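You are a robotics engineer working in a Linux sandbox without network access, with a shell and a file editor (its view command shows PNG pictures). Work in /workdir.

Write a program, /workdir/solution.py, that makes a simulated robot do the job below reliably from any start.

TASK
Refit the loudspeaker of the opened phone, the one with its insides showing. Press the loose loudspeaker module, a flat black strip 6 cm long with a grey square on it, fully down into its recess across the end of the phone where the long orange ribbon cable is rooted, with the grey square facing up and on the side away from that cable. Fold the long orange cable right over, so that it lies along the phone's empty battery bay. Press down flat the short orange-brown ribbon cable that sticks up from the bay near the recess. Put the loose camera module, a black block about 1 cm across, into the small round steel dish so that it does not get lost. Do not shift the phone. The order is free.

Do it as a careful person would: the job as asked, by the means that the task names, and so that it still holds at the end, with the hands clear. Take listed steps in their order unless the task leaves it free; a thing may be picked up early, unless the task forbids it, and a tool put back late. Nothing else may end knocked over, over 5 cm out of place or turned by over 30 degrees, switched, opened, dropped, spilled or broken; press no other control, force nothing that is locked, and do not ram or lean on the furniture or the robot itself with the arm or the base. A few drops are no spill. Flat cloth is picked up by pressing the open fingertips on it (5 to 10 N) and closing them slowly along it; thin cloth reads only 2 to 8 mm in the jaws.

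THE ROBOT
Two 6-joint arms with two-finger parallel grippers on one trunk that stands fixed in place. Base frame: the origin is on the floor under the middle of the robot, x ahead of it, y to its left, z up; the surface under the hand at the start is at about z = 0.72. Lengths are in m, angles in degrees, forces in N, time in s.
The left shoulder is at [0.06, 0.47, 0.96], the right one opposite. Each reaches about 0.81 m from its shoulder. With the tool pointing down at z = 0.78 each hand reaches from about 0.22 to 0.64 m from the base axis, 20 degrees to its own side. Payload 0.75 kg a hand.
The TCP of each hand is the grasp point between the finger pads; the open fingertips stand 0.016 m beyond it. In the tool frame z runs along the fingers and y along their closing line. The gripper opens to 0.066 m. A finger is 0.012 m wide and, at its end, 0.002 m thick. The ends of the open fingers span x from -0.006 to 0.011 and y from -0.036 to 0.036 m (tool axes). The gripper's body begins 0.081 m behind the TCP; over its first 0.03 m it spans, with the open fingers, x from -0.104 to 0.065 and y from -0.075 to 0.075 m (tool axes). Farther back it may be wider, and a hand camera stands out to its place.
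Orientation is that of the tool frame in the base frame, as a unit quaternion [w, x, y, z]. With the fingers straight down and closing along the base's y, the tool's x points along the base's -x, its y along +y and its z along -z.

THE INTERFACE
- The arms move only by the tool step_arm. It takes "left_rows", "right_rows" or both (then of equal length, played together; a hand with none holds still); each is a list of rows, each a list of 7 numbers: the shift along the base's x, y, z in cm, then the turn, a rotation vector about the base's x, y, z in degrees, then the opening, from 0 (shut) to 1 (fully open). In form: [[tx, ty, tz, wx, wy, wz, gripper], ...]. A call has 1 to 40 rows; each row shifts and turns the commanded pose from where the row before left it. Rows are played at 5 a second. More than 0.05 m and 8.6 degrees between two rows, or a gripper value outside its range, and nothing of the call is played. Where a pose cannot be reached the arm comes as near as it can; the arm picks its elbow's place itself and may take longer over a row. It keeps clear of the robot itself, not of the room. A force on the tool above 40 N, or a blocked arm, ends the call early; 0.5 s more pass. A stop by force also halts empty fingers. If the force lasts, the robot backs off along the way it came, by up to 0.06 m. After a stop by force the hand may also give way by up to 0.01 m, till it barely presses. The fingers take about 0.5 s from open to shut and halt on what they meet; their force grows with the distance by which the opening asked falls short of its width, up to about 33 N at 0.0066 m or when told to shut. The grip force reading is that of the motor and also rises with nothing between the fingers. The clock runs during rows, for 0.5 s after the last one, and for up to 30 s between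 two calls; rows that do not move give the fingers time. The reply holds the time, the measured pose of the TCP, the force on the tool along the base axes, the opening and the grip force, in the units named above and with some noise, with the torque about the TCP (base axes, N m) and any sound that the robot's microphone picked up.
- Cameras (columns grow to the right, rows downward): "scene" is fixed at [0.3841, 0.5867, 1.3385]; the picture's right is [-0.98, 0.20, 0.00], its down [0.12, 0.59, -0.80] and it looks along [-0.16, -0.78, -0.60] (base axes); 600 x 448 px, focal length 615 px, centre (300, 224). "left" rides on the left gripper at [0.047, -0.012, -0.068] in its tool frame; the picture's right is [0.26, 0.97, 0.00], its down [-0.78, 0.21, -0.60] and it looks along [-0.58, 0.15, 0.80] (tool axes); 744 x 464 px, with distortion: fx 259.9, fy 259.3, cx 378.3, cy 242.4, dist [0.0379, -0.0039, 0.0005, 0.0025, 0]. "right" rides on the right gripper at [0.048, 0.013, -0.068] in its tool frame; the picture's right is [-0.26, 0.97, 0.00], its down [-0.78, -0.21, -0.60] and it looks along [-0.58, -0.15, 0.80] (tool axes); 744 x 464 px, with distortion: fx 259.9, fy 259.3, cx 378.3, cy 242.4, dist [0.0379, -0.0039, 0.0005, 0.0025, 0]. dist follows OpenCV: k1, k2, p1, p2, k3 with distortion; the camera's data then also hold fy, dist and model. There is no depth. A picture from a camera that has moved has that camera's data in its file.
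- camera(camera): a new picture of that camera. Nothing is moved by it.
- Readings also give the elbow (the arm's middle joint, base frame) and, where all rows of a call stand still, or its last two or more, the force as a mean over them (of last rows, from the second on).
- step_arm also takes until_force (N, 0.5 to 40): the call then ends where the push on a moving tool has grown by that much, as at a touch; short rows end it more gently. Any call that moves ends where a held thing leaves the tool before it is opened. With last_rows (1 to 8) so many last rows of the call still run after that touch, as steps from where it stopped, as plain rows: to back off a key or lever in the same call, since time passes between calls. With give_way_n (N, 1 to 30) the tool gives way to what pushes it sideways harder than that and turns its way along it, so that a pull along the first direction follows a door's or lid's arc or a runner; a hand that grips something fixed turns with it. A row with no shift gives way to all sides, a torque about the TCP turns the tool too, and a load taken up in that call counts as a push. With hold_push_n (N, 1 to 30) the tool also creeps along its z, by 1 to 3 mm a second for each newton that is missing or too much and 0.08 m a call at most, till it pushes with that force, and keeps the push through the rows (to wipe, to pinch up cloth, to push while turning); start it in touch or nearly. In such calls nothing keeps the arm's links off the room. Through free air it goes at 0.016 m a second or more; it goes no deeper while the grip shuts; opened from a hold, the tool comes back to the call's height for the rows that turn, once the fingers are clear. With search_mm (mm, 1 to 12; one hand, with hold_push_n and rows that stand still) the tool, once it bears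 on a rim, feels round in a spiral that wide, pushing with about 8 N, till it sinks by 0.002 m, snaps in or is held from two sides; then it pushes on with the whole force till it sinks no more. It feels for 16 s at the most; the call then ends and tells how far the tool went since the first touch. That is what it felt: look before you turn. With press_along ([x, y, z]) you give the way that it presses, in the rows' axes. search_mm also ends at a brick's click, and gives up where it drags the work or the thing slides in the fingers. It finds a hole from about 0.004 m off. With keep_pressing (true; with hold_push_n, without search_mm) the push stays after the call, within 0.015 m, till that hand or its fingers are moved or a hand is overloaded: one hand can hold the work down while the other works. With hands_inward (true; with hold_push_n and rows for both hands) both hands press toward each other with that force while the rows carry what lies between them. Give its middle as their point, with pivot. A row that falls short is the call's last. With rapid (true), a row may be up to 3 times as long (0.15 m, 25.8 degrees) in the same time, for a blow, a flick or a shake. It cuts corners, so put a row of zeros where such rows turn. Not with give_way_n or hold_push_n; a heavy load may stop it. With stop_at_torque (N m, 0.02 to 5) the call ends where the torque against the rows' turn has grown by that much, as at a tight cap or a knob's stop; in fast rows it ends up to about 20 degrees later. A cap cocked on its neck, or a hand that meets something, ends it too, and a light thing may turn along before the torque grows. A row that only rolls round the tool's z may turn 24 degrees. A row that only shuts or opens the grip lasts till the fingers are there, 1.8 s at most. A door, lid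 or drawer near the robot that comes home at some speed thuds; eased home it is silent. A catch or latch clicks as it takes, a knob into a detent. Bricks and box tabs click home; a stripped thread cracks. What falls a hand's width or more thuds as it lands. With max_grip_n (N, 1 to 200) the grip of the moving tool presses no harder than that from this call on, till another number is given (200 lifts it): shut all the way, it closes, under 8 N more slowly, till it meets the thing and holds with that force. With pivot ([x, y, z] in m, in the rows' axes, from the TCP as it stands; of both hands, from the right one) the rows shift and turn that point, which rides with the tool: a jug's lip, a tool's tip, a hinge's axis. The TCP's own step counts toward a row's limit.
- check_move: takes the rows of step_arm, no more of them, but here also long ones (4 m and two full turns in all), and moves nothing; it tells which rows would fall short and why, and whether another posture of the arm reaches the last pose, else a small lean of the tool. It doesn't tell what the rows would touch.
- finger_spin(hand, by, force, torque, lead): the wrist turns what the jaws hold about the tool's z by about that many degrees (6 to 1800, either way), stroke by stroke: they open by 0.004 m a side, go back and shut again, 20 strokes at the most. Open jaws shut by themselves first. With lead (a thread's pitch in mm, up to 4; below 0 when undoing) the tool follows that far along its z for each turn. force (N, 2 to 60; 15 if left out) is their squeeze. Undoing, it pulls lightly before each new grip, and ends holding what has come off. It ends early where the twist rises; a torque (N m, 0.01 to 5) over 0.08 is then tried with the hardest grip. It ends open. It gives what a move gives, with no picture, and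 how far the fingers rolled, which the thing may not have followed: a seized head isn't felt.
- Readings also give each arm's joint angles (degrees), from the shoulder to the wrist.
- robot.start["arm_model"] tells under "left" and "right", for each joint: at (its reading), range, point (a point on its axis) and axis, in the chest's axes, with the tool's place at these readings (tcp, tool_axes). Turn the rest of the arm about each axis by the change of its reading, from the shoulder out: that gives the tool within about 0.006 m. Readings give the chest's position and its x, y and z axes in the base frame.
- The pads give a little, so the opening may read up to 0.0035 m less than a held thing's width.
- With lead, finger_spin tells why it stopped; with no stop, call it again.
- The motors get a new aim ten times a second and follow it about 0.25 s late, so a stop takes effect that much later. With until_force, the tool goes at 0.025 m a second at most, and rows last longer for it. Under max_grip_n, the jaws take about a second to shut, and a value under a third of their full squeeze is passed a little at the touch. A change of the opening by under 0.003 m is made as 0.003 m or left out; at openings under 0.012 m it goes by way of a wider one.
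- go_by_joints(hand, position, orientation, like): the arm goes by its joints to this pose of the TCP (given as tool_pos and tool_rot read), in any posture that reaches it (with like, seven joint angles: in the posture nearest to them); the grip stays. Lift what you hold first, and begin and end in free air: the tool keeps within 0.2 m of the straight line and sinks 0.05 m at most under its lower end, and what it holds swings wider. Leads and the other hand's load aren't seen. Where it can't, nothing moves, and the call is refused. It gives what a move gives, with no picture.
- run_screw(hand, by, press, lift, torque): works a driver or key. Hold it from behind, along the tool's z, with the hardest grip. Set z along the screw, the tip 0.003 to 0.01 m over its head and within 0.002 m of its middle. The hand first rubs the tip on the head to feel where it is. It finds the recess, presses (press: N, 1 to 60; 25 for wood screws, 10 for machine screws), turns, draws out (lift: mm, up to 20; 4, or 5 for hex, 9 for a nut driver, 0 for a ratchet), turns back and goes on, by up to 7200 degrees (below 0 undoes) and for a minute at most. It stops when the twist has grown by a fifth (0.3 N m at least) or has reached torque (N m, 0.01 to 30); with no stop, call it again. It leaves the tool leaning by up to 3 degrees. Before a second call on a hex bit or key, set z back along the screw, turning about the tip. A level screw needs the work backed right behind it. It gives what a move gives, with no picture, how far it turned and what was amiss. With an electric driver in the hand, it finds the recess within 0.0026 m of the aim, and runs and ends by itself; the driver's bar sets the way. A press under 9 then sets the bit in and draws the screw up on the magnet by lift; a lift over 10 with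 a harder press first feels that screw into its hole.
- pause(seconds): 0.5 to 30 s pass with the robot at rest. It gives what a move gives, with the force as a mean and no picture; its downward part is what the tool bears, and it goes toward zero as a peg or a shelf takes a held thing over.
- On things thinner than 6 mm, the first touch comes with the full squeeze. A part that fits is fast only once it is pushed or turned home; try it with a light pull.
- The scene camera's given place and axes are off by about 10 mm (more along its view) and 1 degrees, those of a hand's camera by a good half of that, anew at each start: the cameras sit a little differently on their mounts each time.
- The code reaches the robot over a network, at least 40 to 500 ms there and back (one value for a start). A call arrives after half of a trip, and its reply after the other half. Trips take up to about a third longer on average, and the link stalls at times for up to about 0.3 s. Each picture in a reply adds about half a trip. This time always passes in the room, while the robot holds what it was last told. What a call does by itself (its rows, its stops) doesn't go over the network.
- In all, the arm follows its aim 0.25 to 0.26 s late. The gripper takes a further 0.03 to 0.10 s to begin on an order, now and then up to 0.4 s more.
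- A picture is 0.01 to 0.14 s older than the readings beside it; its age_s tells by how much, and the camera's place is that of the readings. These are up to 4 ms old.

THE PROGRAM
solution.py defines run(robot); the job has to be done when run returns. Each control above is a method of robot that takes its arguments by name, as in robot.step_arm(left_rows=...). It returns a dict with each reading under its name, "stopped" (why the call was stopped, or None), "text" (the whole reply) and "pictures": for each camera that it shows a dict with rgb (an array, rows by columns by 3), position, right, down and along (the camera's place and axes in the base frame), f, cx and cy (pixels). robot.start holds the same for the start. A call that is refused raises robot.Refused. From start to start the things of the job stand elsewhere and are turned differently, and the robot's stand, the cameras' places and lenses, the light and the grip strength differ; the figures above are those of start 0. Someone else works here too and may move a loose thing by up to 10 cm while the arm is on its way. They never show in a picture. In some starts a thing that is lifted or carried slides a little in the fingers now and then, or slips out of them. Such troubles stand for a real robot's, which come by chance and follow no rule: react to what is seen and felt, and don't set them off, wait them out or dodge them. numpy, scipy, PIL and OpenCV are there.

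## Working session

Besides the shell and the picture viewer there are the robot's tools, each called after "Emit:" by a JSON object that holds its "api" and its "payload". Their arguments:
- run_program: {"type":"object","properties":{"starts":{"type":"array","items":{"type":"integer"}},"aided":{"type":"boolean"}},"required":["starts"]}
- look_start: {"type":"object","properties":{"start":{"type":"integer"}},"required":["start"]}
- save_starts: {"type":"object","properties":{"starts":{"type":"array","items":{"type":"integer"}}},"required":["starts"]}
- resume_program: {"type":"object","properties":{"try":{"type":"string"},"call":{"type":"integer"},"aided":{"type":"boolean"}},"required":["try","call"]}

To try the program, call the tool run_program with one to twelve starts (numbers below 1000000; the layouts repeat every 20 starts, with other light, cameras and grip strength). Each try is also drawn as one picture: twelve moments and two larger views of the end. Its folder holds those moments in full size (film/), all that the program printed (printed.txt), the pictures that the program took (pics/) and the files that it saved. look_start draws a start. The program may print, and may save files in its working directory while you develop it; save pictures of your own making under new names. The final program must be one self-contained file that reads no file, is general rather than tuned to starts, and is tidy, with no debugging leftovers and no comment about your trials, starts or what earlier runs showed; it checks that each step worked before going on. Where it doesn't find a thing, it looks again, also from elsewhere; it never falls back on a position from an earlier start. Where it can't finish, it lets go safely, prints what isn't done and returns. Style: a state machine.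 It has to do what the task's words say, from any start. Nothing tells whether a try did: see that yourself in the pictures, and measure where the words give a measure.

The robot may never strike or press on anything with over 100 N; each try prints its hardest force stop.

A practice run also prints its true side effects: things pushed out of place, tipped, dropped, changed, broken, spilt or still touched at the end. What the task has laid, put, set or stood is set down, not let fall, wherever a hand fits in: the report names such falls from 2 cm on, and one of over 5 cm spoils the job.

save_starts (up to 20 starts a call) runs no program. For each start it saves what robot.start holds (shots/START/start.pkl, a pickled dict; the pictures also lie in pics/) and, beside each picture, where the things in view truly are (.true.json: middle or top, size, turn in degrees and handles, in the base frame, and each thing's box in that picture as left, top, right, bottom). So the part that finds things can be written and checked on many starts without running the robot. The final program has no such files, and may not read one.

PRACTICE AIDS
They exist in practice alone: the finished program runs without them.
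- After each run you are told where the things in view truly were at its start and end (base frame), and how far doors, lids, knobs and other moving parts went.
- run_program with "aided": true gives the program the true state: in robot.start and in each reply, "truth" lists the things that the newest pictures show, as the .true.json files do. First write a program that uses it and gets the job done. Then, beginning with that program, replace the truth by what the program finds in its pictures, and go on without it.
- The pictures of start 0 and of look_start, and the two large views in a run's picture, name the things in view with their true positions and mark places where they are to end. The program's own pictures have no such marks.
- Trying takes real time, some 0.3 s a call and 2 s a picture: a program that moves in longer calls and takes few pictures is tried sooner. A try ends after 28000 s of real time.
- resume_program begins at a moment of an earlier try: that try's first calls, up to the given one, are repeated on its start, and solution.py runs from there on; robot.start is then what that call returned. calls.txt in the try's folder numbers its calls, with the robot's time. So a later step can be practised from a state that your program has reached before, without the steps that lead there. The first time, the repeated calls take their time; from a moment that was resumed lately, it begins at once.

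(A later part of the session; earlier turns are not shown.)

```bash
cd /workdir && cat src/25_things.py src/30_arm.py
```

```text
# ---------------------------------------------------------------- things

def box(x0, x1, y0, y1):
    return [(x0, y0), (x1, y0), (x1, y1), (x0, y1)]


class Shape(Edges):
    """A thing's look: anticlockwise outlines in mm, each with its height and +1 if it is bright inside, -1 if dark.

    The thing's frame has its origin on the surface that it lies on.
    """

    def __init__(self, name, outlines, cell, turns, contrast, tan=0.0, solid=False, slack=0.4 * MM, least=1.1):
        self.name, self.cell, self.turns, self.contrast, self.tan = name, cell, turns, contrast, tan
        self.outlines, self.slack, self.least, lines = outlines, slack, least, []
        for corners, height, inside in outlines:
            corners = np.array([(x, y, height) for x, y in corners]) * MM
            lines += [(a, b, inside * np.cross(Z, b - a)) for a, b in zip(corners, np.roll(corners, -1, 0))]
        super().__init__(lines, cell)
        self.tops, self.height = self.points.copy(), np.median(self.points[:, 2])
        self.walls = np.zeros(len(self.points), bool)
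        self.walls[:len(Edges(lines[:len(outlines[0][0])], cell).points)] = solid

    def image(self, view):
        """Brightness, mixed with how much the colour is that of the table."""
        return self.tan * view.tan + (1 - self.tan) * np.minimum(view.grey / view.table_level, 1.1)

    def slopes(self, view, grid):
        """Rise of the image along the grid's axes, capped at the thing's contrast, and where the view tells it."""
        image = blurred(self.image(view), max(0.5 * grid.cell / view.cell, 0.3))
        image, clear = view.from_above(grid, image, view.clear)
        slope = np.nan_to_num(np.stack(np.gradient(blurred(image, 0.8)))) * 4 / self.contrast
        weight = cv2.erode((np.nan_to_num(clear) > 0.99).astype(np.float32), disc(5)) * view.detail(grid.points())
        return slope / np.maximum(np.hypot(*slope), 1) * weight, weight

    def search(self, views, centre, span, count=4):
        """The likeliest level poses at the centre's height and within `span` of it, each with its score."""
        grid = Grid(Pose(t=centre + Z * self.height), span[0], span[1], self.cell)
        slope, weight = map(sum, zip(*(self.slopes(view, grid) for view in views)))
        slope = (slope / (weight + 0.05 * weight.max() + 1e-9)).astype(np.float32)
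        half = int(np.hypot(*self.tops[:, :2].T).max() / self.cell) + 2
        best, best_yaw = np.zeros_like(weight), np.zeros_like(weight)
        for yaw in np.arange(self.turns) * 2 * np.pi / self.turns:
            R = turn(Z * yaw)
            cells = tuple(np.round(self.tops @ R.T / self.cell).astype(int).T[:2] + half)
            score = 0
            for part, rise in zip(slope, (self.brighter @ R.T).T):
                kernel = np.zeros((2 * half + 1,) * 2, np.float32)
                np.add.at(kernel, cells, rise / len(rise))
                score = score + cv2.filter2D(part, -1, kernel, borderType=cv2.BORDER_CONSTANT)
            best_yaw[score > best] = yaw
            best = np.maximum(best, score)
        poses = []
        while len(poses) < count and best.max() > 0.2:
            cell = np.unravel_index(best.argmax(), best.shape)
            poses.append((Pose.flat(*grid.at(cell)[:2], best_yaw[cell], centre[2]), best.max()))
            cv2.circle(best, (int(cell[1]), int(cell[0])), max(half // 3, 5), 0, -1)
        return poses

    def fit(self, view, guess, spread, reach=2 * MM):
        """Refine a pose on one view; gives it with the shares of the edges that are in view and that fit.

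        `spread` tells how far it may shift along and turn about the thing's own axes.
        """
        image, clear, step = self.image(view), view.clear, np.zeros(6)
        camera = guess.inv() @ view.pose
        eye = camera.t
        self.points = self.tops.copy()
        self.points[self.walls & (((eye - self.tops) * self.brighter).sum(1) > 0), 2] = 0
        scale = view.focal[0] / np.linalg.norm(eye)
        wide = np.clip(reach * scale, 2, 9)
        for pixels in (wide, max(wide / 2, 2), 2):
            misfit, found, visible = self.find(view, image, Pose().moved(step).inv() @ camera, round(pixels),
                                               0.2 * self.contrast, clear)
            if found.sum() < 8:
                return guess, visible.mean(), 0.0
            step = solve(lambda s: misfit(Pose().moved(s).inv() @ camera), step, 3 * np.array(spread), 0.4)
        pose = guess @ Pose().moved(step)
        close = np.abs(misfit(pose.inv() @ view.pose)) < max(0.9, self.slack * scale)
        return pose, visible.mean(), close.sum() / max(visible.sum(), 1)

    def locate(self, views, centre, span):
        """The thing's pose as these views show it, or None."""
        best, best_merit = None, self.least
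        for guess, score in self.search(views, np.array(centre), span):
            near = sorted(views, key=lambda view: -view.detail(guess.t))
            fits = [fit for fit in (self.fit(view, guess, LYING) for view in near) if fit[1] > 0.55][:3]
            if fits and score + np.median([fit[2] for fit in fits]) > best_merit:
                best, best_merit = max(fits, key=lambda fit: fit[2])[0], score + np.median([fit[2] for fit in fits])
        return best


# How far a fit may move a thing that lies on the table, is known closely, is held, or may have slid between the fingers.
LYING = [4 * MM, 4 * MM, 0.2 * MM, 0.001, 0.001, 0.15]
NEAR = [2 * MM, 2 * MM, 0.4 * MM, 0.0015, 0.0015, 0.02]
HELD = [1.5 * MM, 1.5 * MM, 1.5 * MM, 0.04, 0.04, 0.04]
SLID = [0.005 * MM, 1.5 * MM, 1.5 * MM, 0.05, 0.0001, 0.0001]

# The phone's frame is that of the seated loudspeaker: x runs from its grey square to the long cable, y along the phone.
PHONE = Shape("phone", [
    (box(-7.5, -1.5, 14.9, 20.9), 1.5, -1),     # printed code and dark strips in the battery bay
    (box(9.7, 16.2, 22.8, 81.4), 1.5, -1),
    (box(-20.8, -14.8, 83.7, 94.8), 1.5, -1),
    (box(20.2, 25.6, 22.6, 34.6), 1.5, -1),
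    (box(20.5, 25.6, 68.7, 86.3), 1.5, -1),
    (box(-12.9, -6.2, 102.1, 120.9), 5.1, 1),   # shields on the main board
    (box(-3.3, 9.9, 107.2, 121.3), 5.1, 1),
    (box(-2.5, 5.1, 99.3, 105.6), 4.8, 1),
    (box(11.9, 24.5, 101.2, 122.9), 4.9, 1),
    (box(-29.6, -13.5, 115.6, 121.8), 5.1, 1),
], cell=2 * MM, turns=120, contrast=0.35)
PHONE_CLOSE = Shape("phone", PHONE.outlines, cell=1 * MM, turns=1, contrast=0.35)
SCREW_POSTS = np.array([(-27, -8.3, 2), (-0.8, 6.8, 2), (14.2, 6.9, 2), (18.3, -5.5, 2)]) * MM    # brass, in the recess
SPEAKER_OUTLINE = [(-29.8, -7.5), (-26.5, -10.5), (19.8, -10.5), (21.3, -8.1), (27.8, -8), (29.5, -5.6), (29.8, 3.9),
                   (21.3, 10.5), (-29.8, 10.5)]
GREY_SQUARE = [(-24, -8.6), (-7.9, -8.6), (-5.4, -6), (-5.4, 6.5), (-24, 6.5)]
SPEAKER = Shape("loudspeaker", [(SPEAKER_OUTLINE, 2.8, -1), (GREY_SQUARE, 3.2, 1)],
                cell=1.5 * MM, turns=72, contrast=0.35, solid=True)
SQUARE = Shape("grey square", [(GREY_SQUARE, 3.2, 1)], cell=0.8 * MM, turns=1, contrast=0.2)
MODULE_OUTLINE = [(3.9, -3.9), (3.9, 3.9), (-3.8, 3.9), (-3.8, 2.5), (-7.5, 4.3), (-7.3, 0.3), (-3.9, -2.7), (-3.9, -3.9)]
MODULE = Shape("camera module", [(MODULE_OUTLINE, 3.3, -1)], cell=1 * MM, turns=24, contrast=0.9, tan=0.5, solid=True, least=0.95)
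MODULE_ON_STEEL = Shape("camera module", [(MODULE_OUTLINE, 3.3, -1)], cell=1 * MM, turns=24, contrast=0.3, solid=True,
                        slack=0.6 * MM, least=0.95)
DISH = Shape("dish", [([(35 * np.cos(a), 35 * np.sin(a)) for a in np.arange(36) * np.pi / 18], 16.0, -1)],
             cell=2 * MM, turns=1, contrast=0.6, tan=1.0, slack=1.2 * MM)


class Cable:
    """A ribbon hinged on the phone. Its angle counts from lying flat along the bay."""

    def __init__(self, name, root, hinge_yaw, skew, length, width):
        self.name, self.skew, self.length, self.width = name, skew, length, width
        self.hinge = Pose(turn(Z * hinge_yaw), np.array(root) * MM)

    def point(self, distance, angle):
        """A point of the ribbon's middle line, in the phone's frame."""
        return self.hinge @ np.multiply.outer(distance, (self.skew, np.cos(angle), np.sin(angle)))

    def angle(self, views, phone):
        """The angle at which the ribbon's outer part best covers the orange in these views."""
        angles, scores = np.radians(np.arange(-4, 150)), []
        distances = np.linspace(0.45, 0.9, 12) * self.length
        line = np.array([self.point(distances, angle) for angle in angles])
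        across = np.array([-0.8, -0.3, 0, 0.3, 0.8])[:, None, None, None] * self.width * X
        for view in views:
            pixels = view.project(phone @ (line + across))
            orange = np.where(sample(view.clear, pixels) > 0.99, np.clip(sample(view.red, pixels) / 0.25, 0, 1), np.nan)
            scores.append(np.nan_to_num(orange[1:4].mean(0) - orange[[0, 4]].mean(0) / 2, nan=0.15).mean(1))
        score = np.mean(scores, 0)
        return angles[score.argmax()], score.max()


LONG_CABLE = Cable("long cable", (28.8, 12, 7), np.radians(9.5), 0.15, 88 * MM, 8 * MM)
SHORT_CABLE = Cable("short cable", (-22, 13, 3), 0, 0, 36 * MM, 10 * MM)

# ---------------------------------------------------------------- arms

JOINTS = [0, 1, 3, 4, 5, 6]                             # the readings that belong to real joints
TIP_CORNER = 6.3 * MM                                   # from the middle of a finger's end to where it touches
WRIST_BACK = 0.216                                      # from the fingertips to the wrist's centre
STIFFNESS = np.array([150, 200, 340, 90, 90, 22])       # N m per radian
FRICTION = np.radians([0.15, 1.3, 0.35, 0.25, 0.35, 0.25])  # how far each joint trails its command
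JITTER = np.radians([0.1, 0.25, 0.4, 0.15, 0.3, 0.2])   # scatter of where each joint comes to rest
SPARE = np.radians([4, 3, 20, 4, 4, 12])                # kept from each joint's limits
BODY_FRONT, BODY_TOP = 0.187, 0.92                      # the platform that the arms stand on
HAND_CORNERS = np.array([(x, y, z) for x, y in ((-0.107, -0.03), (-0.107, 0.03), (0.075, -0.04), (0.075, 0.04), (0, -0.08), (0, 0.08))
                         for z in (-0.1, -0.17)])
OFFSET_SPREAD = np.r_[np.radians([0.5, 0.5, 0.5, 4, 4, 6, 0.4, 0.4]), [4 * MM] * 3, [1 * MM] * 3]


def stance(point, heading, lean):
    """Fingertip pose with a level closing line and the lowest part of the fingers' ends at this point.

    At heading 0 the camera is on the far side of the hand; a positive lean swings the fingers its way.
    """
    R = turn(Z * heading) @ turn(-Y * lean) @ np.diag([1, -1, -1])
    ahead = TIP_HALF_WIDTH * np.clip(lean / 0.4, -0.8, 0.8)
    return Pose(R, np.add(point, turn(Z * heading) @ (ahead, 0, TIP_CORNER * abs(np.sin(lean)))))


class Arm:
    """One arm, steered by the true pose of its fingertips in spite of friction and false readings."""

    def __init__(self, robot, side):
        self.robot, self.side = robot, side
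        self.sign = 1 if side == "left" else -1
        model, chest = robot.start["arm_model"][side], np.array(robot.start["chest position"])
        self.zero, self.limits = np.radians(model["at"])[JOINTS], np.radians(model["range"])[JOINTS]
        self.pivots, self.axes = np.array(model["point"])[JOINTS] + chest, unit(model["axis"])[JOINTS]
        self.shoulder, self.rest = self.pivots[1], stance((0.36, 0.32 * self.sign, 1.0), np.pi, 0)
        tool_axes = Rotation.from_matrix(np.array(model["tool_axes"]).T).as_matrix()
        self.tool = Pose(tool_axes, chest + model["tcp"])
        self.offsets = np.zeros(14)     # six joints, tilt and shift of the arm's foot, shift of the fingers
        self._take(robot.start)
        self.given_mount = self.mount = self._read_tip().inv() @ given_place(robot.start["pictures"][side])
        self.command, self.grip = self.joints.copy(), self.opening
        self.trail = np.stack([np.zeros(6), FRICTION], 1)
        self.trail_doubt = np.array([np.diag([np.radians(1.5), f / 4]) ** 2 for f in FRICTION])

    # -- kinematics

    def forward(self, joints):
        """Fingertip pose and Jacobian for these joint angles."""
        chain, axes, pivots = Pose(), [], []
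        for axis, pivot, angle in zip(self.axes, self.pivots, joints - self.zero):
            axes.append(chain.R @ axis)
            pivots.append(chain @ pivot)
            R = turn(axis * angle)
            chain = chain @ Pose(R, pivot - R @ pivot)
        tip = chain @ self.tool @ TIP
        return tip, np.vstack([np.cross(axes, tip.t - pivots).T, np.transpose(axes)])

    def inverse(self, tip, seed):
        """Joint angles near `seed` that give this fingertip pose, or None."""
        joints = np.array(seed)
        for _ in range(40):
            pose, J = self.forward(joints)
            error = pose.step_to(tip)
            if np.abs(error).max() < 1e-5:
                return joints
            step = np.linalg.solve(J.T @ J + 1e-6 * np.eye(6), J.T @ error)
            joints += step * min(1, 0.3 / np.abs(step).max())
        return None

    def _corrections(self, offsets):
        tilt = turn((*offsets[6:8], 0))
        return Pose(tilt, self.shoulder - tilt @ self.shoulder + offsets[8:11]), Pose(t=offsets[11:])

    def modelled(self, joints, offsets=None):
        """The true pose of the fingertips at these joint readings."""
        offsets = self.offsets if offsets is None else offsets
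        foot, fingers = self._corrections(offsets)
        return foot @ self.forward(joints + offsets[:6])[0] @ fingers

    @property
    def tip(self):
        return self.modelled(self.joints)

    def joints_for(self, tip, seed=None):
        """The joint readings at which the fingertips truly have this pose, or None."""
        foot, fingers = self._corrections(self.offsets)
        if seed is None:
            reach = tip.t - self.shoulder
            swing = np.arctan2(-self.sign * reach[1], reach[0])
            seed = np.array([swing, 0.4, 1.5, 0, 1.1, wrapped(swing + np.pi + self.sign * tip.yaw)])
        joints = self.inverse(foot.inv() @ tip @ fingers.inv(), seed + self.offsets[:6])
        return None if joints is None else wrapped(joints - self.offsets[:6])

    def reaches(self, tip):
        """The joint readings for this pose if it is within easy reach and clear of the robot's body, else None."""
        if np.linalg.norm(tip @ (-Z * WRIST_BACK) - self.shoulder) > 0.63:
            return None
        joints = self.joints_for(tip)
        if joints is None:
            return None
        spare = np.minimum(joints - self.limits[:, 0], self.limits[:, 1] - joints)
        corners = self.forward(joints)[0] @ HAND_CORNERS
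        clear = (corners[:, 0] > BODY_FRONT) | (corners[:, 2] > BODY_TOP)
        clear &= (tip @ HAND_CORNERS)[:, 2] > TABLE + 0.028
        return joints if (spare > SPARE).all() and clear.all() else None

    # -- readings

    def _read_tip(self):
        w, x, y, z = self.reply[self.side + "_tool_rot"]
        return Pose(Rotation.from_quat([x, y, z, w]).as_matrix(), self.reply[self.side + "_tool_pos"]) @ TIP

    def _take(self, reply):
        self.reply = reply
        coarse = np.radians(reply[self.side + "_joint angles"])[JOINTS]
        fine = self.inverse(self._read_tip(), coarse)
        self.joints = coarse if fine is None else fine
        self.opening = reply[self.side + "_gripper_width"]
        self.force = np.array(reply[self.side + "_ft_force"])

    @property
    def holding(self):
        return self.grip == 0 and self.opening > 2 * MM

    def photograph(self):
        picture = self.robot.camera(camera=self.side)["pictures"][self.side]
        joints = self.inverse(given_place(picture) @ self.given_mount.inv(), self.joints)
        if joints is not None:
            self.joints = joints
        view = View(picture, self, self.joints)
        view.pose = self.tip @ self.mount
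        return view

    # -- motion

    def _play(self, commands, **options):
        """Send the motors through these joint commands, one row each or more where the step is long."""
        rows, before = [], self.forward(self.command)[0] @ TIP.inv()
        for command in commands:
            after = self.forward(command)[0] @ TIP.inv()
            step = before.step_to(after)
            parts = int(max(np.linalg.norm(step[:3]) / 0.048, np.linalg.norm(step[3:]) / 0.145)) + 1
            row = [*(step[:3] * 100 / parts), *np.degrees(step[3:] / parts), np.clip(self.grip / FULL_OPENING, 0, 1)]
            rows += [[float(value) for value in row]] * parts
            before = after
        self.command = commands[-1]
        for first in range(0, len(rows), 40):
            self._take(self.robot.step_arm(**{self.side + "_rows": rows[first:first + 40]}, **options))
            if self.reply["stopped"]:
                self.command = self.joints - self.trail[:, 0]
                raise Failed(f"the {self.side} arm was stopped: {self.reply['stopped']}")

    def _learn_trail(self, goal, way, travel):
        """Update each joint's sag and friction from how far it missed its goal."""
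        for k in np.flatnonzero(np.abs(way) > 0.5):
            row, doubt = np.array([1, -way[k]]), self.trail_doubt[k]
            doubt += np.diag([np.radians(0.02) + 0.02 * travel, FRICTION[k] * (0.02 + 0.2 * min(travel, 1))]) ** 2
            gain = doubt @ row / (row @ doubt @ row + JITTER[k] ** 2)
            self.trail[k] += gain * (self.joints[k] - goal[k])
            self.trail[k, 1] = np.clip(self.trail[k, 1], 0.3 * FRICTION[k], 2 * FRICTION[k])
            doubt -= np.outer(gain, row @ doubt)

    def _path(self, tips, pace):
        """Joint goals, one a row, that take the fingertips along straight lines through these poses."""
        goals, place = [self.joints], self.tip.t
        for tip in tips:
            first, last = goals[-1], self.joints_for(tip)
            if last is None:
                raise Failed(f"the {self.side} arm cannot reach {tip.t.round(3)}")
            count = int(max(np.linalg.norm(tip.t - place) / pace, np.abs(last - first).max() / min(8 * pace, 0.13))) + 1
            for share in np.arange(1, count) / count:
                between = first + share * (last - first)
                straight = self.joints_for(Pose(self.modelled(between).R, place + share * (tip.t - place)), between)
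                goals.append(between if straight is None else straight)
            goals.append(last)
            place = tip.t
        return goals

    def follow(self, tips, pace=0.02, free=True):
        """Move the fingertips through these poses, `pace` a row, pushing each joint through its friction."""
        goals = self._path(tips, pace)
        sag, friction = self.trail.T
        way, anchor, commands = np.zeros(6), goals[0], []
        for goal in goals[1:]:
            moving = np.abs(goal - anchor) > np.radians(0.025)
            way, anchor = np.where(moving, np.sign(goal - anchor), way), np.where(moving, goal, anchor)
            commands.append(goal - sag + way * friction)
        eased = goals[-1] - sag + way * friction * (1, 0.3, 0.7, 1, 1, 1)
        self._play(commands + [commands[-1]] * 2 + [eased] * free)
        if free:
            self._learn_trail(goals[-1], way, np.linalg.norm((goals[-1] - goals[0])[:5]))

    def go(self, tip, pace=0.02, within=2 * MM):
        """Move to this pose and correct until the fingertips rest within that distance of it, sideways."""
        self.follow([tip], pace)
        for _ in range(24):
            error = self.tip.step_to(tip)
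            aside = np.linalg.norm(error[:2])
            if abs(error[2]) > max(within, 1.3 * MM) or aside > 4 * MM:
                self.follow([tip], pace)
            elif aside > within or abs(error[5]) * 0.03 > 0.5 * within:
                self._nudge(error)
            else:
                return
        if np.linalg.norm(self.tip.t - tip.t) > 2 * MM + within:
            raise Failed(f"the {self.side} hand does not settle at {tip.t.round(3)}")

    def _nudge(self, error):
        """Take out most of a small error: sideways with the wrist, whose joints stick least, in height with the shoulder."""
        J, share = self.forward(self.joints)[1], np.array([0.2, 0, 0, 1, 1, 1])
        step = 0.6 * share * (np.linalg.pinv(J[[0, 1, 5]] * share) @ error[[0, 1, 5]])
        step[1] = 0.5 * error[2] / J[2, 1]
        self._play([self.command + step])

    def touch_down(self, tip):
        """Lower the fingertips onto the surface that is expected at this pose; gives how much higher they stop."""
        self.follow([tip.moved(Z * MM)], 5 * MM, free=False)
        for _ in range(5):
            before = self.tip.t[2]
            self._play([self.command + self._yield(-Z * 2)] * 2)
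            if before - self.tip.t[2] < 0.25 * MM:
                break
        return self.tip.t[2] - tip.t[2]

    def relax(self):
        """Stop pushing, and stay put."""
        self._play([self.joints - self.trail[:, 0]])

    def lift_off(self):
        """Leave a surface by the shoulder alone, so that the fingertips do not drag on it."""
        self._play([self.joints - self.trail[:, 0] - np.eye(6)[1] * (self.trail[1, 1] + 0.015)] * 2)

    def _yield(self, force):
        """By how much the joints' commands must lead for the fingertips to exert this force."""
        return self.forward(self.joints)[1][:3].T @ force / STIFFNESS

    def press(self, force):
        """From a light touch, push down until the force reads about this much."""
        for _ in range(5):
            missing = force - self.force[2]
            if missing < 3:
                return
            self._play([self.command + self._yield(-Z * min(missing, 14))] * 4)

    def set_opening(self, width, **options):
        self.grip = width
        self._play([self.command] * 3, **options)

    def park(self):
        """Go to a resting place off to the side, from free air; this also makes the motors' aim known again."""
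        tool, self.command = self.rest @ TIP.inv(), self.inverse(self.rest, self.joints_for(self.rest))
        x, y, z, w = Rotation.from_matrix(tool.R).as_quat().tolist()
        self._take(self.robot.go_by_joints(hand=self.side, position=tool.t.tolist(), orientation=[w, x, y, z],
                                           like=np.degrees(np.insert(self.command, 2, 0)).tolist()))


def calibrate(arms, views):
    """Find each camera's mount, then the offsets under which all views agree on the table's grain."""
    own = [[view for view in views if view.arm is arm] for arm in arms]
    for arm, group in zip(arms, own):
        arm.mount = find_mount(group, arm.given_mount)
    pairs = [pair for group in own for pair in itertools.combinations(group, 2)] + list(zip(*own))

    def cameras(offsets):
        return {view: arm.modelled(view.joints, part) @ arm.mount
                for arm, group, part in zip(arms, own, np.split(offsets, 2)) for view in group}

    def misfit(offsets):
        poses = cameras(offsets)
        return np.concatenate([grain_misfit(a, poses[a], rays, poses[b], twins) for a, b, rays, twins in matches])

    offsets = np.concatenate([arm.offsets for arm in arms])
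    for search in (0.04, 0.02, 0.003):
        for view, pose in cameras(offsets).items():
            view.pose = pose
        matches = [(a, b, *match_grain(a, b, search)) for a, b in pairs]
        matches = [match for match in matches if len(match[2])]
        if len(matches) < len(views):
            raise Failed("too little of the table's grain was matched")
        offsets = solve(misfit, offsets, np.tile(OFFSET_SPREAD, 2), rounds=6)
    if np.median(np.abs(misfit(offsets))) > 0.8:
        raise Failed("the views do not agree")
    for view, pose in cameras(offsets).items():
        view.pose = pose
    for arm, part in zip(arms, np.split(offsets, 2)):
        arm.offsets = part
```

```bash
cd /workdir && cat src/40_bench.py
```

```text
# ---------------------------------------------------------------- the bench

CLEAR = TABLE + 0.125       # fingertips at this height pass over a standing cable
CARRY = TABLE + 0.025       # things are carried just over the dish's rim
GRIP_FORCE = 20             # newtons
BENCH, BENCH_SPAN = (0.44, 0, TABLE), (0.24, 0.34)
OVER_PHONE = (0, 0.055, 0.03)   # in the phone's frame
LEANS = np.radians(np.arange(-40, 31, 5))
# Fingertips' place (y toward the hand's own side), heading (toward the other side) and lean, in degrees.
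SURVEY = [((0.38, 0.10, 0.91), -170, 0), ((0.40, 0.10, 0.89), -90, 10), ((0.42, 0.10, 0.89), 10, 25),
          ((0.50, 0.02, 0.88), 25, 35), ((0.38, -0.02, 0.87), 20, 25), ((0.38, 0.08, 0.86), -25, 0)]
LOOKOUTS = [((0.33, 0.12, 0.93), 0, 20), ((0.46, 0.14, 0.93), -20, 20), ((0.44, 0.02, 0.90), 20, 30)]

Option = collections.namedtuple("Option", "cost poses")


def awkward(lean):
    """Cost of a lean: a little toward the camera's side gives the best view."""
    return abs(lean - 0.1) + max(-lean, 0)


def hover(tip, height=CLEAR):
    """The pose drawn back along the fingers to this height."""
    return tip @ Pose(t=Z * min((height - tip.t[2]) / tip.R[2, 2], 0))


def raised(tip, height=CARRY):
    """The pose straight above or below, at this height."""
    return tip.moved(Z * (height - tip.t[2]))


def level(pose):
    """The same place and heading, flat on the table."""
    return Pose.flat(*pose.t[:2], pose.yaw)


def apart(first, second):
    return np.linalg.norm((first.t - second.t)[:2])


class Bench:
    """Both arms at the bench, and what they know of the things on it."""

    def __init__(self, robot):
        self.arms = [Arm(robot, "left"), Arm(robot, "right")]
        self.arm = None         # the working arm; the other rests at the side
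        self.places = {}        # where each thing was last seen
        self.views = []         # pictures of the bench as it is now
        self.view = None        # the last picture in which a thing was spotted
        self.source = None      # the fingertips' pose where the held thing was gripped
        self.held = None        # that thing's pose in the fingertip frame

    # -- getting about

    def choose(self, options, arms=None):
        """The arm and poses of the cheapest option that one arm reaches without unwinding its wrist, or None."""
        reaches = functools.cache(lambda arm, pose: None if arm.reaches(hover(pose)) is None else arm.reaches(pose))
        for _, poses in sorted(options, key=lambda option: option.cost):
            for arm in sorted(arms or self.arms, key=lambda a: max(np.linalg.norm(p.t - a.shoulder) for p in poses)):
                joints = list(itertools.takewhile(lambda q: q is not None, (reaches(arm, pose) for pose in poses)))
                if len(joints) == len(poses) and np.ptp(np.array(joints)[:, 5]) < 1.2 * np.pi:
                    return arm, poses
        return None

    def insist(self, options, arms=None):
        plan = self.choose(options, arms)
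        if plan is None:
            raise Failed("the place is out of reach")
        return plan

    def rise(self):
        """Draw the working hand straight up, then back to a clear height."""
        tip = self.arm.tip
        if tip.t[2] < CLEAR - 0.01:
            lifted = raised(tip, max(CARRY, tip.t[2]))
            self.arm.follow([lifted, hover(lifted)], 0.012)

    def use(self, arm):
        """Make this arm the working one, or neither; the other goes out of the way."""
        if self.arm not in (arm, None):
            self.rise()
            self.arm.follow([stance((0.38, 0.1 * self.arm.sign, 0.93), self.arm.tip.yaw, 0), self.arm.rest], 0.04)
        before, self.arm = self.arm, arm
        if arm not in (before, None):
            arm.follow([stance((0.38, 0.1 * arm.sign, 0.93), np.pi, 0)], 0.04)

    def come_over(self, arm, tip, opening=FULL_OPENING):
        self.use(arm)
        self.rise()
        arm.grip = opening
        arm.follow([hover(tip)], 0.03)

    # -- looking

    def tour(self, arm, stations, shift=(0, 0, 0)):
        views = []
        for point, heading, lean in stations:
            point = np.add(point, shift) * (1, arm.sign, 1)
            self.come_over(arm, stance(point, -arm.sign * np.radians(heading), np.radians(lean)))
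            views.append(arm.photograph())
        return views

    def find(self, shape):
        """Where the thing was last seen; if that is not known, look for it from above with either hand."""
        views = []
        for arm in sorted(self.arms, key=lambda arm: arm is not self.arm):
            if self.places.get(shape) is None:
                self.views = views = views + self.tour(arm, LOOKOUTS)
                self.places[shape] = shape.locate(views, BENCH, BENCH_SPAN)
        if self.places[shape] is None:
            raise Failed(f"the {shape.name} is not to be seen")
        return self.places[shape]

    def spot(self, shape):
        """Look at a thing from where the hand is, and note its place."""
        self.view = view = self.arm.photograph()
        was = self.places[shape]
        pose, visible, agreeing = shape.fit(view, level(was), LYING)
        if visible < 0.3 or agreeing < 0.8 or shape is MODULE:
            pose = shape.locate([view], level(was).t, (0.14, 0.14))
        self.places[shape] = pose
        if pose is None:
            raise Moved(f"the {shape.name} is not where it was")
        if apart(pose, was) > 0.01:
            self.views = [view]

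    def confirm(self, shape, pose):
        """Look at a thing again; gives `pose`, which was planned for its last place, put right for its true one."""
        was = level(self.places[shape])
        self.spot(shape)
        now = level(self.places[shape])
        turned = 0 if shape is DISH else wrapped(now.yaw - was.yaw, np.pi / 2)
        if apart(now, was) > 0.01 or abs(turned) > 0.2:
            raise Moved(f"the {shape.name} has been moved")
        return Pose.flat(*now.t[:2], was.yaw + turned) @ was.inv() @ pose

    def cluttered(self, points):
        """The share of these points of the table that no view shows bare."""
        bare = [sample(view.wood * view.clear, view.project(points)) > 0.5 for view in self.views]
        return 1 - np.any(bare, 0).mean(-1)

    # -- loose things

    def grips(self, shape, quarters=range(4)):
        """Ways to grip a thing that lies on the table, as (cost, fingertip pose); odd quarters close along its length."""
        place, ways = level(self.find(shape)), []
        for quarter in quarters:
            frame = place @ Pose(turn(Z * quarter * np.pi / 2))
            gap = self.opening_for(shape, frame) / 2
            footprints = frame @ [(x * MM, side * (gap + y * MM), 0) for x in (-6, 0, 6) for y in (0, 3) for side in (-1, 1)]
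            cost = 4 * self.cluttered(footprints) + 0.5 * (quarter % 2)
            ways += [(cost + awkward(lean), stance(frame.t, frame.yaw, lean)) for lean in LEANS]
        return ways

    def opening_for(self, shape, tip):
        return min(np.ptp(shape.tops @ self.places[shape].R.T @ tip.R[:, 1]) + 0.011, FULL_OPENING)

    def pick(self, shape, arm, grasp):
        """Grip a thing that lies on the table, and lift it a little."""
        self.come_over(arm, grasp, self.opening_for(shape, grasp))
        grasp = self.confirm(shape, grasp)
        arm.go(hover(grasp, TABLE + 0.03), 0.015, 2 * MM)
        grasp = self.confirm(shape, grasp)
        arm.go(grasp.moved(Z * 7 * MM), 0.008, 0.7 * MM)
        if arm.touch_down(grasp) > 2 * MM:
            raise Failed(f"the fingers met something beside the {shape.name}")
        arm.relax()
        self.source, self.held = grasp, grasp.inv() @ level(self.places.pop(shape))
        arm.set_opening(0, max_grip_n=GRIP_FORCE)
        if arm.holding:
            arm.follow([raised(arm.tip)], 6 * MM)
        if not arm.holding:
            raise Failed(f"the {shape.name} is not in the fingers")

    def release(self):
        self.source = None
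        self.arm.set_opening(min(self.arm.opening + 0.01, FULL_OPENING))
        self.rise()

    def set_down(self, tip):
        """Carry the held thing over to where the fingertips have this pose, and let go of it there."""
        self.arm.follow([raised(self.arm.tip, max(CARRY, self.arm.tip.t[2])), raised(tip)], 0.012)
        self.arm.go(tip.moved(Z * 8 * MM), 6 * MM, 2 * MM)
        self.arm.follow([tip.moved(Z * 1.5 * MM)], 4 * MM)
        self.release()

    def bring_closer(self, shape, goal):
        """Move a thing that no grip takes straight to its goal to a bare spot as near to that goal as can be."""
        self.places[shape] = None
        place, grips = level(self.find(shape)), self.grips(shape)
        radius = np.hypot(*shape.tops[:, :2].T).max() + 0.012
        room = np.array([(x, y, 0) for x in np.linspace(-1, 1, 11) for y in np.linspace(-1, 1, 11) if np.hypot(x, y) <= 1])
        spots = Grid(Pose(t=BENCH), 0.12, 0.22, 0.02).points().reshape(-1, 3)
        spots = spots[self.cluttered(spots[:, None] + radius * room) < 0.02]
        moves = [Pose.flat(*spot[:2], goal.yaw if shape is SPEAKER else place.yaw) for spot in spots]
        arm, (grasp, drop) = self.insist(Option(cost + 10 * apart(move, goal), [grasp, move @ place.inv() @ grasp])
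                                         for cost, grasp in grips for move in moves)
        self.pick(shape, arm, grasp)
        self.set_down(drop)

    # -- the phone

    def look_at_phone(self, points=(), quarters=(0, 2)):
        """Look at the phone from above; gives the poses that take the same hand's fingertips through these points of it.

        In quarters 0 and 2 the fingers close along the phone's length.
        """
        phone = level(self.find(PHONE))
        marks = phone @ np.array([OVER_PHONE, *points[::max(len(points) // 3, 1)], *points[-1:]])
        arm, poses = self.insist(Option(awkward(lean), [stance(mark, phone.yaw + quarter * np.pi / 2, lean) for mark in marks])
                                 for quarter in quarters for lean in LEANS)
        self.come_over(arm, poses[0])
        over = self.confirm(PHONE, poses[0])
        return [over.moved(level(self.places[PHONE]).R @ np.subtract(point, OVER_PHONE)) for point in points]

    def track_phone(self, view):
        """Note the phone's place exactly, from a view close to its recess."""
        was = level(self.places[PHONE])
        pose, _, agreeing = max((PHONE_CLOSE.fit(view, was @ Pose(t=Y * shift * MM), NEAR) for shift in (0, -2.5, 2.5)),
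                                key=lambda fit: fit[2])
        if agreeing < 0.55:
            raise Failed("the phone is not clear in the picture")
        self.places[PHONE] = pose

    def stroke(self, points, opening):
        """Sweep the fingertips through these points of the phone's frame; shut ones end with a touch."""
        poses = self.look_at_phone(points)
        arm = self.arm
        self.come_over(arm, poses[0], opening)
        arm.go(poses[0].moved(Z * 0.02), 0.015, 2 * MM)
        arm.go(poses[0], 0.01, 1.5 * MM)
        arm.follow(poses[1:-1], 5 * MM)
        if not opening:
            arm.touch_down(poses[-1])
            arm.lift_off()
        self.rise()
```

```bash
cd /workdir && cat src/50_job.py; cat devrun.py dev.py
```

```text
# ---------------------------------------------------------------- the job

SEAT = (-0.3 * MM, -2 * MM, 0)  # the middle of the recess, in the phone's frame
RELEASE = 9.5 * MM          # the loudspeaker is let go this high, with the fingers just clear of the phone's rim
SEATED_TOP = 5.4 * MM       # its top when it is fully down
PRESS_FORCE = 30            # newtons
DISH_FLOOR = 1.5 * MM
FLAT = np.radians(14)       # a cable that is seen lower than this lies flat
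UPRIGHT = np.radians(80)    # the shut fingers can lay down a cable that is lower than this
MOST_ATTEMPTS = 8           # for each part of the job
MOST_STEPS = 250


class Job(Bench):
    """The state machine. Each state is a method that takes one step and returns the next state.

    Each part of the job has a state that checks it by eye. That state either passes or leads to the states
    that do the work, and these lead back to it. The job ends when all checks pass in a row.
    """

    def __init__(self, robot):
        super().__init__(robot)
        self.troubles = (Failed, robot.Refused, np.linalg.LinAlgError, cv2.error)
        self.parts = {self.survey: "surveying the bench",
                      self.check_long_cable: "folding the long cable over",
                      self.check_short_cable: "pressing the short cable flat",
                      self.check_module: "putting the camera module into the dish",
                      self.check_speaker: "pressing the loudspeaker into its recess"}
        self.part, self.done, self.attempts = None, set(), collections.Counter()
        self.attempts_before_round = 0
        self.angle, self.pressed = 0.0, False

    def run(self):
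        state = self.next_part
        for _ in range(MOST_STEPS):
            try:
                state = state()
            except self.troubles as trouble:
                print(f"{state.__name__}: {trouble}")
                state = self.next_part if isinstance(trouble, Moved) and not self.arm.holding else self.recover
            if state is None:
                break
        left = [name for part, name in self.parts.items() if part not in self.done]
        print("Not done: " + "; ".join(left) if left else "All done.")

    # -- from part to part

    def next_part(self):
        for part in self.parts if self.survey in self.done else [self.survey]:
            if part not in self.done and self.attempts[part] < MOST_ATTEMPTS:
                self.part = part
                self.attempts[part] += 1
                return part
        if sum(self.attempts.values()) == self.attempts_before_round:
            return self.finish
        self.attempts_before_round = sum(self.attempts.values())
        self.done &= {self.survey}
        return self.next_part

    def passed(self):
        self.attempts[self.part] -= 1
        self.done.add(self.part)
        return self.next_part

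    def recover(self):
        """Set down what is held where it came from, and start afresh from the resting place."""
        arm, source, self.source = self.arm, self.source, None
        if arm:
            arm.set_opening(arm.grip)
            if arm.holding and source:
                self.set_down(source)
            elif arm.holding:
                self.release()
            self.use(None)
            arm.park()
        return self.next_part

    def finish(self):
        self.use(None)

    def survey(self):
        """Look over the bench with both hands, calibrate them on these views, and find the things."""
        self.use(None)
        for arm in self.arms:
            arm.park()
        shift = np.array([0.002, 0.004, 0.004]) * (self.attempts[self.part] - 1)
        self.views = [view for arm in self.arms for view in self.tour(arm, SURVEY, shift)]
        calibrate(self.arms, self.views)
        self.places = {shape: shape.locate(self.views, BENCH, BENCH_SPAN) for shape in (PHONE, SPEAKER, MODULE, DISH)}
        return self.passed()

    # -- cables

    def cable_is_flat(self, cable):
        self.look_at_phone()
        self.angle, score = cable.angle([self.view], self.places[PHONE])
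        if score < 0.25:
            raise Failed(f"the {cable.name} is not clear in the picture")
        return self.angle < FLAT

    def lay_down(self, cable):
        """Follow the cable's arc down with the shut fingers, from well behind it."""
        distance = 0.8 * cable.length
        angles = np.r_[np.arange(self.angle + 0.5, 6 * MM / distance, -5 * MM / distance), 4 * MM / distance, 0]
        self.stroke([cable.point(distance, angle) for angle in angles], 0)

    def check_long_cable(self):
        if self.cable_is_flat(LONG_CABLE):
            return self.passed()
        return self.lay_long_cable if self.angle < UPRIGHT else self.raise_long_cable

    def raise_long_cable(self):
        """Straddle the overhanging cable and push its end past upright with the inner face of one finger."""
        points = []
        for angle in np.radians(np.arange(150, 55, -8)):
            below_end = 18 * MM * np.clip((angle - 1.2) / 0.4, 0, 1)
            distance = LONG_CABLE.length - 18 * MM + below_end
            points.append(LONG_CABLE.point(distance, angle) - Z * below_end * 0.8 + Y * FULL_OPENING / 2)
        self.stroke(points, FULL_OPENING)
        return self.next_part

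    def lay_long_cable(self):
        self.lay_down(LONG_CABLE)
        return self.next_part

    def check_short_cable(self):
        return self.passed() if self.cable_is_flat(SHORT_CABLE) else self.lay_short_cable

    def lay_short_cable(self):
        self.lay_down(SHORT_CABLE)
        return self.next_part

    # -- camera module

    def in_dish(self):
        """The fingertips' poses on the dish's floor, each with its lean and a cost."""
        centre = level(self.find(DISH)).t + Z * DISH_FLOOR
        return [(awkward(lean), stance(centre, heading, lean))
                for heading in np.radians(np.arange(0, 360, 30)) for lean in LEANS]

    def module_in_dish(self):
        """Look into the dish, and if need be once more from another side."""
        options = self.in_dish()
        for _ in range(2):
            arm, (floor,) = self.insist(Option(cost, [pose]) for cost, pose in options)
            self.come_over(arm, floor)
            arm.follow([hover(self.confirm(DISH, floor), TABLE + 0.05)], 0.015)
            self.confirm(DISH, floor)
            dish = level(self.places[DISH])
            module = MODULE_ON_STEEL.locate([self.view], dish.t + Z * DISH_FLOOR, (0.04, 0.04))
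            if module and apart(module, dish) < 0.028:
                return True
            options = [(cost + 2 * (pose.R[:, 0] @ floor.R[:, 0]), pose) for cost, pose in options]
        return False

    def check_module(self):
        if self.places.get(MODULE) is None and self.module_in_dish():
            return self.passed()
        if apart(self.find(MODULE), self.find(DISH)) < 0.028:
            self.places[MODULE] = None
            return self.passed()
        return self.pick_module

    def drop_options(self, cost, grasp):
        """Ways from this grip to the dish; the module should stay about level."""
        tilts = [(abs(drop.R[2, 0] - grasp.R[2, 0]), drop) for _, drop in self.drops]
        return [Option(cost + tilt + 0.05 * abs(wrapped(drop.yaw - grasp.yaw)), [grasp, drop])
                for tilt, drop in tilts if tilt < 0.5]

    def pick_module(self):
        self.drops = self.in_dish()
        plan = self.choose(option for grip in self.grips(MODULE) for option in self.drop_options(*grip))
        if plan is None:
            self.bring_closer(MODULE, self.places[DISH])
            return self.next_part
        self.pick(MODULE, plan[0], plan[1][0])
        return self.drop_module

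    def drop_module(self):
        for _ in range(3):
            self.drops, was = self.in_dish(), self.places[DISH]
            arm, (_, drop) = self.insist(self.drop_options(0, self.source), [self.arm])
            arm.follow([raised(drop, CARRY + 5 * MM)], 0.012)
            self.spot(DISH)
            if apart(self.places[DISH], was) < 0.01:
                self.set_down(drop.moved(level(self.places[DISH]).t - level(was).t))
                return self.next_part
        raise Failed("the dish keeps moving")

    # -- loudspeaker

    def seat(self, height):
        """The loudspeaker's pose at this height over its place in the phone."""
        phone = self.places[PHONE]
        return Pose.flat(*(phone @ SEAT)[:2], phone.yaw, phone.t[2] + height)

    def recess_is_covered(self):
        """The loudspeaker hides the brass screw posts, and its grey square shows at the end away from the long cable."""
        self.look_at_phone()
        view, phone = self.view, self.places[PHONE]
        around = np.array([(x, y, 0) for x in (-1, 0, 1) for y in (-1, 0, 1)]) * 0.7 * MM
        brass = sample(view.tan, view.project(phone @ (SCREW_POSTS[:, None] + around))).max(1)
        self.brass = brass
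        return np.median(brass) < 0.15 and SQUARE.fit(view, self.seat(2.2 * MM), LYING, 4 * MM)[2] > 0.6

    def check_speaker(self):
        if self.places.get(SPEAKER) is None and self.recess_is_covered():
            return self.passed() if self.pressed else self.press_speaker
        self.pressed = False
        return self.pick_speaker

    def pick_speaker(self):
        """Take it by its ends, so that the fingers hide neither it nor the recess."""
        self.find(PHONE)
        place = level(self.find(SPEAKER))
        plan = self.choose(Option(cost, [grasp, self.seat(RELEASE) @ place.inv() @ grasp])
                           for cost, grasp in self.grips(SPEAKER, (1, 3)))
        if plan is None:
            self.bring_closer(SPEAKER, self.places[PHONE])
            return self.next_part
        self.pick(SPEAKER, plan[0], plan[1][0])
        return self.insert_speaker

    def insert_speaker(self):
        """Measure how it sits in the fingers, then steer it over the recess by eye and let go."""
        arm, view = self.arm, self.arm.photograph()
        pose, _, agreeing = SPEAKER.fit(view, arm.tip @ self.held, HELD)
        if agreeing < 0.75:
            raise Failed("the loudspeaker sits askew in the fingers")
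        held, square = arm.tip.inv() @ pose, arm.tip.inv() @ SQUARE.fit(view, pose, SLID)[0]
        arm.go(self.seat(CARRY - TABLE) @ held.inv(), 0.012, 3 * MM)
        for _ in range(7):
            view = arm.photograph()
            self.track_phone(view)
            pose, _, agreeing = SQUARE.fit(view, arm.tip @ square, SLID, 3 * MM)
            if agreeing < 0.6:
                raise Failed("the loudspeaker has turned in the fingers")
            if np.linalg.norm(pose.t - (arm.tip @ square).t) > 0.5 * MM:
                held, square = arm.tip.inv() @ pose @ square.inv() @ held, arm.tip.inv() @ pose
            miss = (arm.tip @ held).step_to(self.seat(RELEASE))
            if np.hypot(*miss[:2]) < 0.45 * MM and abs(miss[2]) < 1.6 * MM and abs(miss[5]) < 0.012:
                self.release()
                return self.next_part
            arm.go(self.seat(RELEASE) @ held.inv(), 5 * MM, 0.3 * MM)
        raise Failed("the loudspeaker does not line up with the recess")

    def press_speaker(self):
        """Press on its middle with the shut fingers, and tell by their height whether it is fully down."""
        top, = self.look_at_phone([np.add(SEAT, Z * SEATED_TOP)], range(4))
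        arm = self.arm
        self.come_over(arm, top, 0)
        arm.go(top.moved(Z * 9 * MM), 0.015, 1 * MM)
        arm.touch_down(top)
        arm.press(PRESS_FORCE)
        proud = arm.tip.t[2] - top.t[2]
        arm.lift_off()
        self.rise()
        if abs(proud) > 1.1 * MM:
            raise Failed(f"the loudspeaker's top is {proud / MM:.1f} mm from where it should be")
        self.pressed = True
        return self.next_part


def run(robot):
    Job(robot).run()
"""dev only: runs core with logging; optional replay of a recorded prefix"""
import sys,time,pickle,traceback,functools
import numpy as np, core
from core import *
from dev import Rec
r1=lambda a:np.round(np.asarray(a)*1000,1)
def wrap(cls,name,after):
    f=getattr(cls,name)
    @functools.wraps(f)
    def g(s,*a,**k):
        r=f(s,*a,**k); after(s,r,*a,**k); return r
    setattr(cls,name,g)
def instrument(R):
    P=lambda *a: print(f'[{len(R.log)}]',*a)
    for n in [n for n,f in vars(Job).items() if callable(f) and n.startswith(('check_','pick_','lay_l','lay_s','raise_','drop_module','insert_','press_','recover','survey','finish','nudge','push'))]:
        def mk(n,f):
            @functools.wraps(f)
            def g(s,*a):
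                P('==',n,'t=%.0f'%(s.arm or s.arms[0]).reply['time_s']); return f(s,*a)
            return g
        setattr(Job,n,mk(n,getattr(Job,n)))
    wrap(Bench,'spot',lambda s,r,sh:P('  spot',sh.name,r1(s.places[sh].t),np.degrees(s.places[sh].yaw).round(1)))
    wrap(Bench,'track_phone',lambda s,r,v:P('  phone',r1(s.places[PHONE].t),np.degrees(s.places[PHONE].yaw).round(1)))
    wrap(Bench,'choose',lambda s,r,*a,**k:P('  plan',r and (r[0].side,[(round(np.degrees(p.yaw)),round(np.degrees(np.arcsin(p.R[2,0])))) for p in r[1][:2]])))
    wrap(Bench,'pick',lambda s,r,sh,arm,g:P('  picked',r1(arm.opening)))
    wrap(Arm,'touch_down',lambda s,r,t:P('  touch',r1(s.tip.t-t.t),s.force))
    wrap(Arm,'press',lambda s,r,f:P('  press',r1(s.tip.t),s.force))
    wrap(Cable,'angle',lambda s,r,*a:P('  angle',s.name,np.degrees(r[0]).round(),round(r[1],2)))
    def fit(s,r,v,guess,spread,*a):
        if spread is HELD or spread is SLID or s is SQUARE:
            d=guess.inv()@r[0]; P('  fit',s.name,r1(d.t),np.degrees(turn_vector(d.R)).round(1),round(r[1],2),round(r[2],2))
    wrap(Shape,'fit',fit)
    wrap(Shape,'locate',lambda s,r,v,*a:P('  locate',s.name,len(v),r and (r1(r.t),np.degrees(r.yaw).round())))
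    wrap(Job,'recess_is_covered',lambda s,r:P('  covered',r,getattr(s,'brass',np.zeros(1)).round(2)))
class Prefix:
    """replays the first n calls of a recorded run, then goes live"""
    def __init__(s,robot,run,n):
        d=pickle.load(open(f'/workdir/runs/{run}/rec.pkl','rb')); s._r=robot; s.start=d['start']; s.rec=d['log'][:n]; s.n=0; s.Refused=robot.Refused
    def __getattr__(s,name):
        def call(**kw):
            if s.n<len(s.rec):
                assert s.rec[s.n][0]==name,f'replay diverges at {s.n+1}'
                s.n+=1; return s.rec[s.n-1][2]
            return getattr(s._r,name)(**kw)
        return call
def main(robot,prefix=None,body=None):
    R=Rec(Prefix(robot,*prefix) if prefix else robot); instrument(R)
    try: (body or core.run)(R)
    finally: R.save()
def resumed(R,run):
    """a Job at the moment of a resumed try, calibrated from the cache (call cache.ld(run) once before)"""
    now=R.start; R.start=pickle.load(open(f'/workdir/runs/{run}/rec.pkl','rb'))['start']
    J=Job(R); cal=pickle.load(open(f'/workdir/cache/{run}.pkl','rb'))
    for a in J.arms:
        Rm,t,o=cal[a.side]; a.mount=Pose(Rm,t); a.offsets=o; a._take(now); a.command=a.joints.copy(); a.grip=a.opening
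    J.arm=min(J.arms,key=lambda a:abs(a.tip.t[1])); arm=J.arm
    J.use(None)
    for a in J.arms: a.park()
    J.done={J.survey}
    return J
"""dev only: logging proxy"""
import pickle,sys,traceback,numpy as np
np.set_printoptions(suppress=True,linewidth=200)
SHORT={'old loudspeaker module':'spk','phone speaker seat':'seat','wide orange flat cable':'root','wide cable middle':'mid','wide cable plug':'plug','short brown flat cable':'short','front camera module':'mod','steel screw dish':'dish'}
class Rec:
    def __init__(s,robot): s._r=robot; s.start=robot.start; s.Refused=robot.Refused; s.log=[]; s.seen={}
    def __getattr__(s,name):
        f=getattr(s._r,name)
        def call(**kw):
            r=f(**kw); s.log.append((name,kw,r))
            extra=[l for l in r['text'].split('\n') if not l.startswith(('time_s','left_','right_','chest','taken')) and 'joints allow' not in l]
            if extra or r.get('stopped'): print('   [call %d %s]'%(len(s.log),name),r.get('stopped'),extra)
            s.watch(r)
            return r
        return call
    def watch(s,r):
        out=[]
        for t in r.get('truth') or []:
            k=SHORT.get(t['name'])
            if not k: continue
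            val=t['now'] if 'now' in t else (*(t.get('centre') or t['top']),t.get('yaw'),t.get('tilt'))
            if s.seen.get(k)!=val: out.append(f'{k}={val}'); s.seen[k]=val
        if out: print('   [call %d truth]'%len(s.log),' '.join(out))
    def save(s): pickle.dump(dict(start=s.start,log=s.log),open('rec.pkl','wb'))
class Refused(Exception): pass
class End(BaseException): pass
class Replay:
    """feeds a recorded run back to the program"""
    Refused=Refused
    def __init__(s,run): d=pickle.load(open(run+'/rec.pkl','rb')); s.start=d['start']; s.rec=d['log']; s.n=0
    def __getattr__(s,name):
        if name.startswith('__'): raise AttributeError(name)
        def call(**kw):
            if s.n>=len(s.rec) or s.rec[s.n][0]!=name: raise End(f'replay ends at {s.n}')
            s.n+=1; return s.rec[s.n-1][2]
        return call
```

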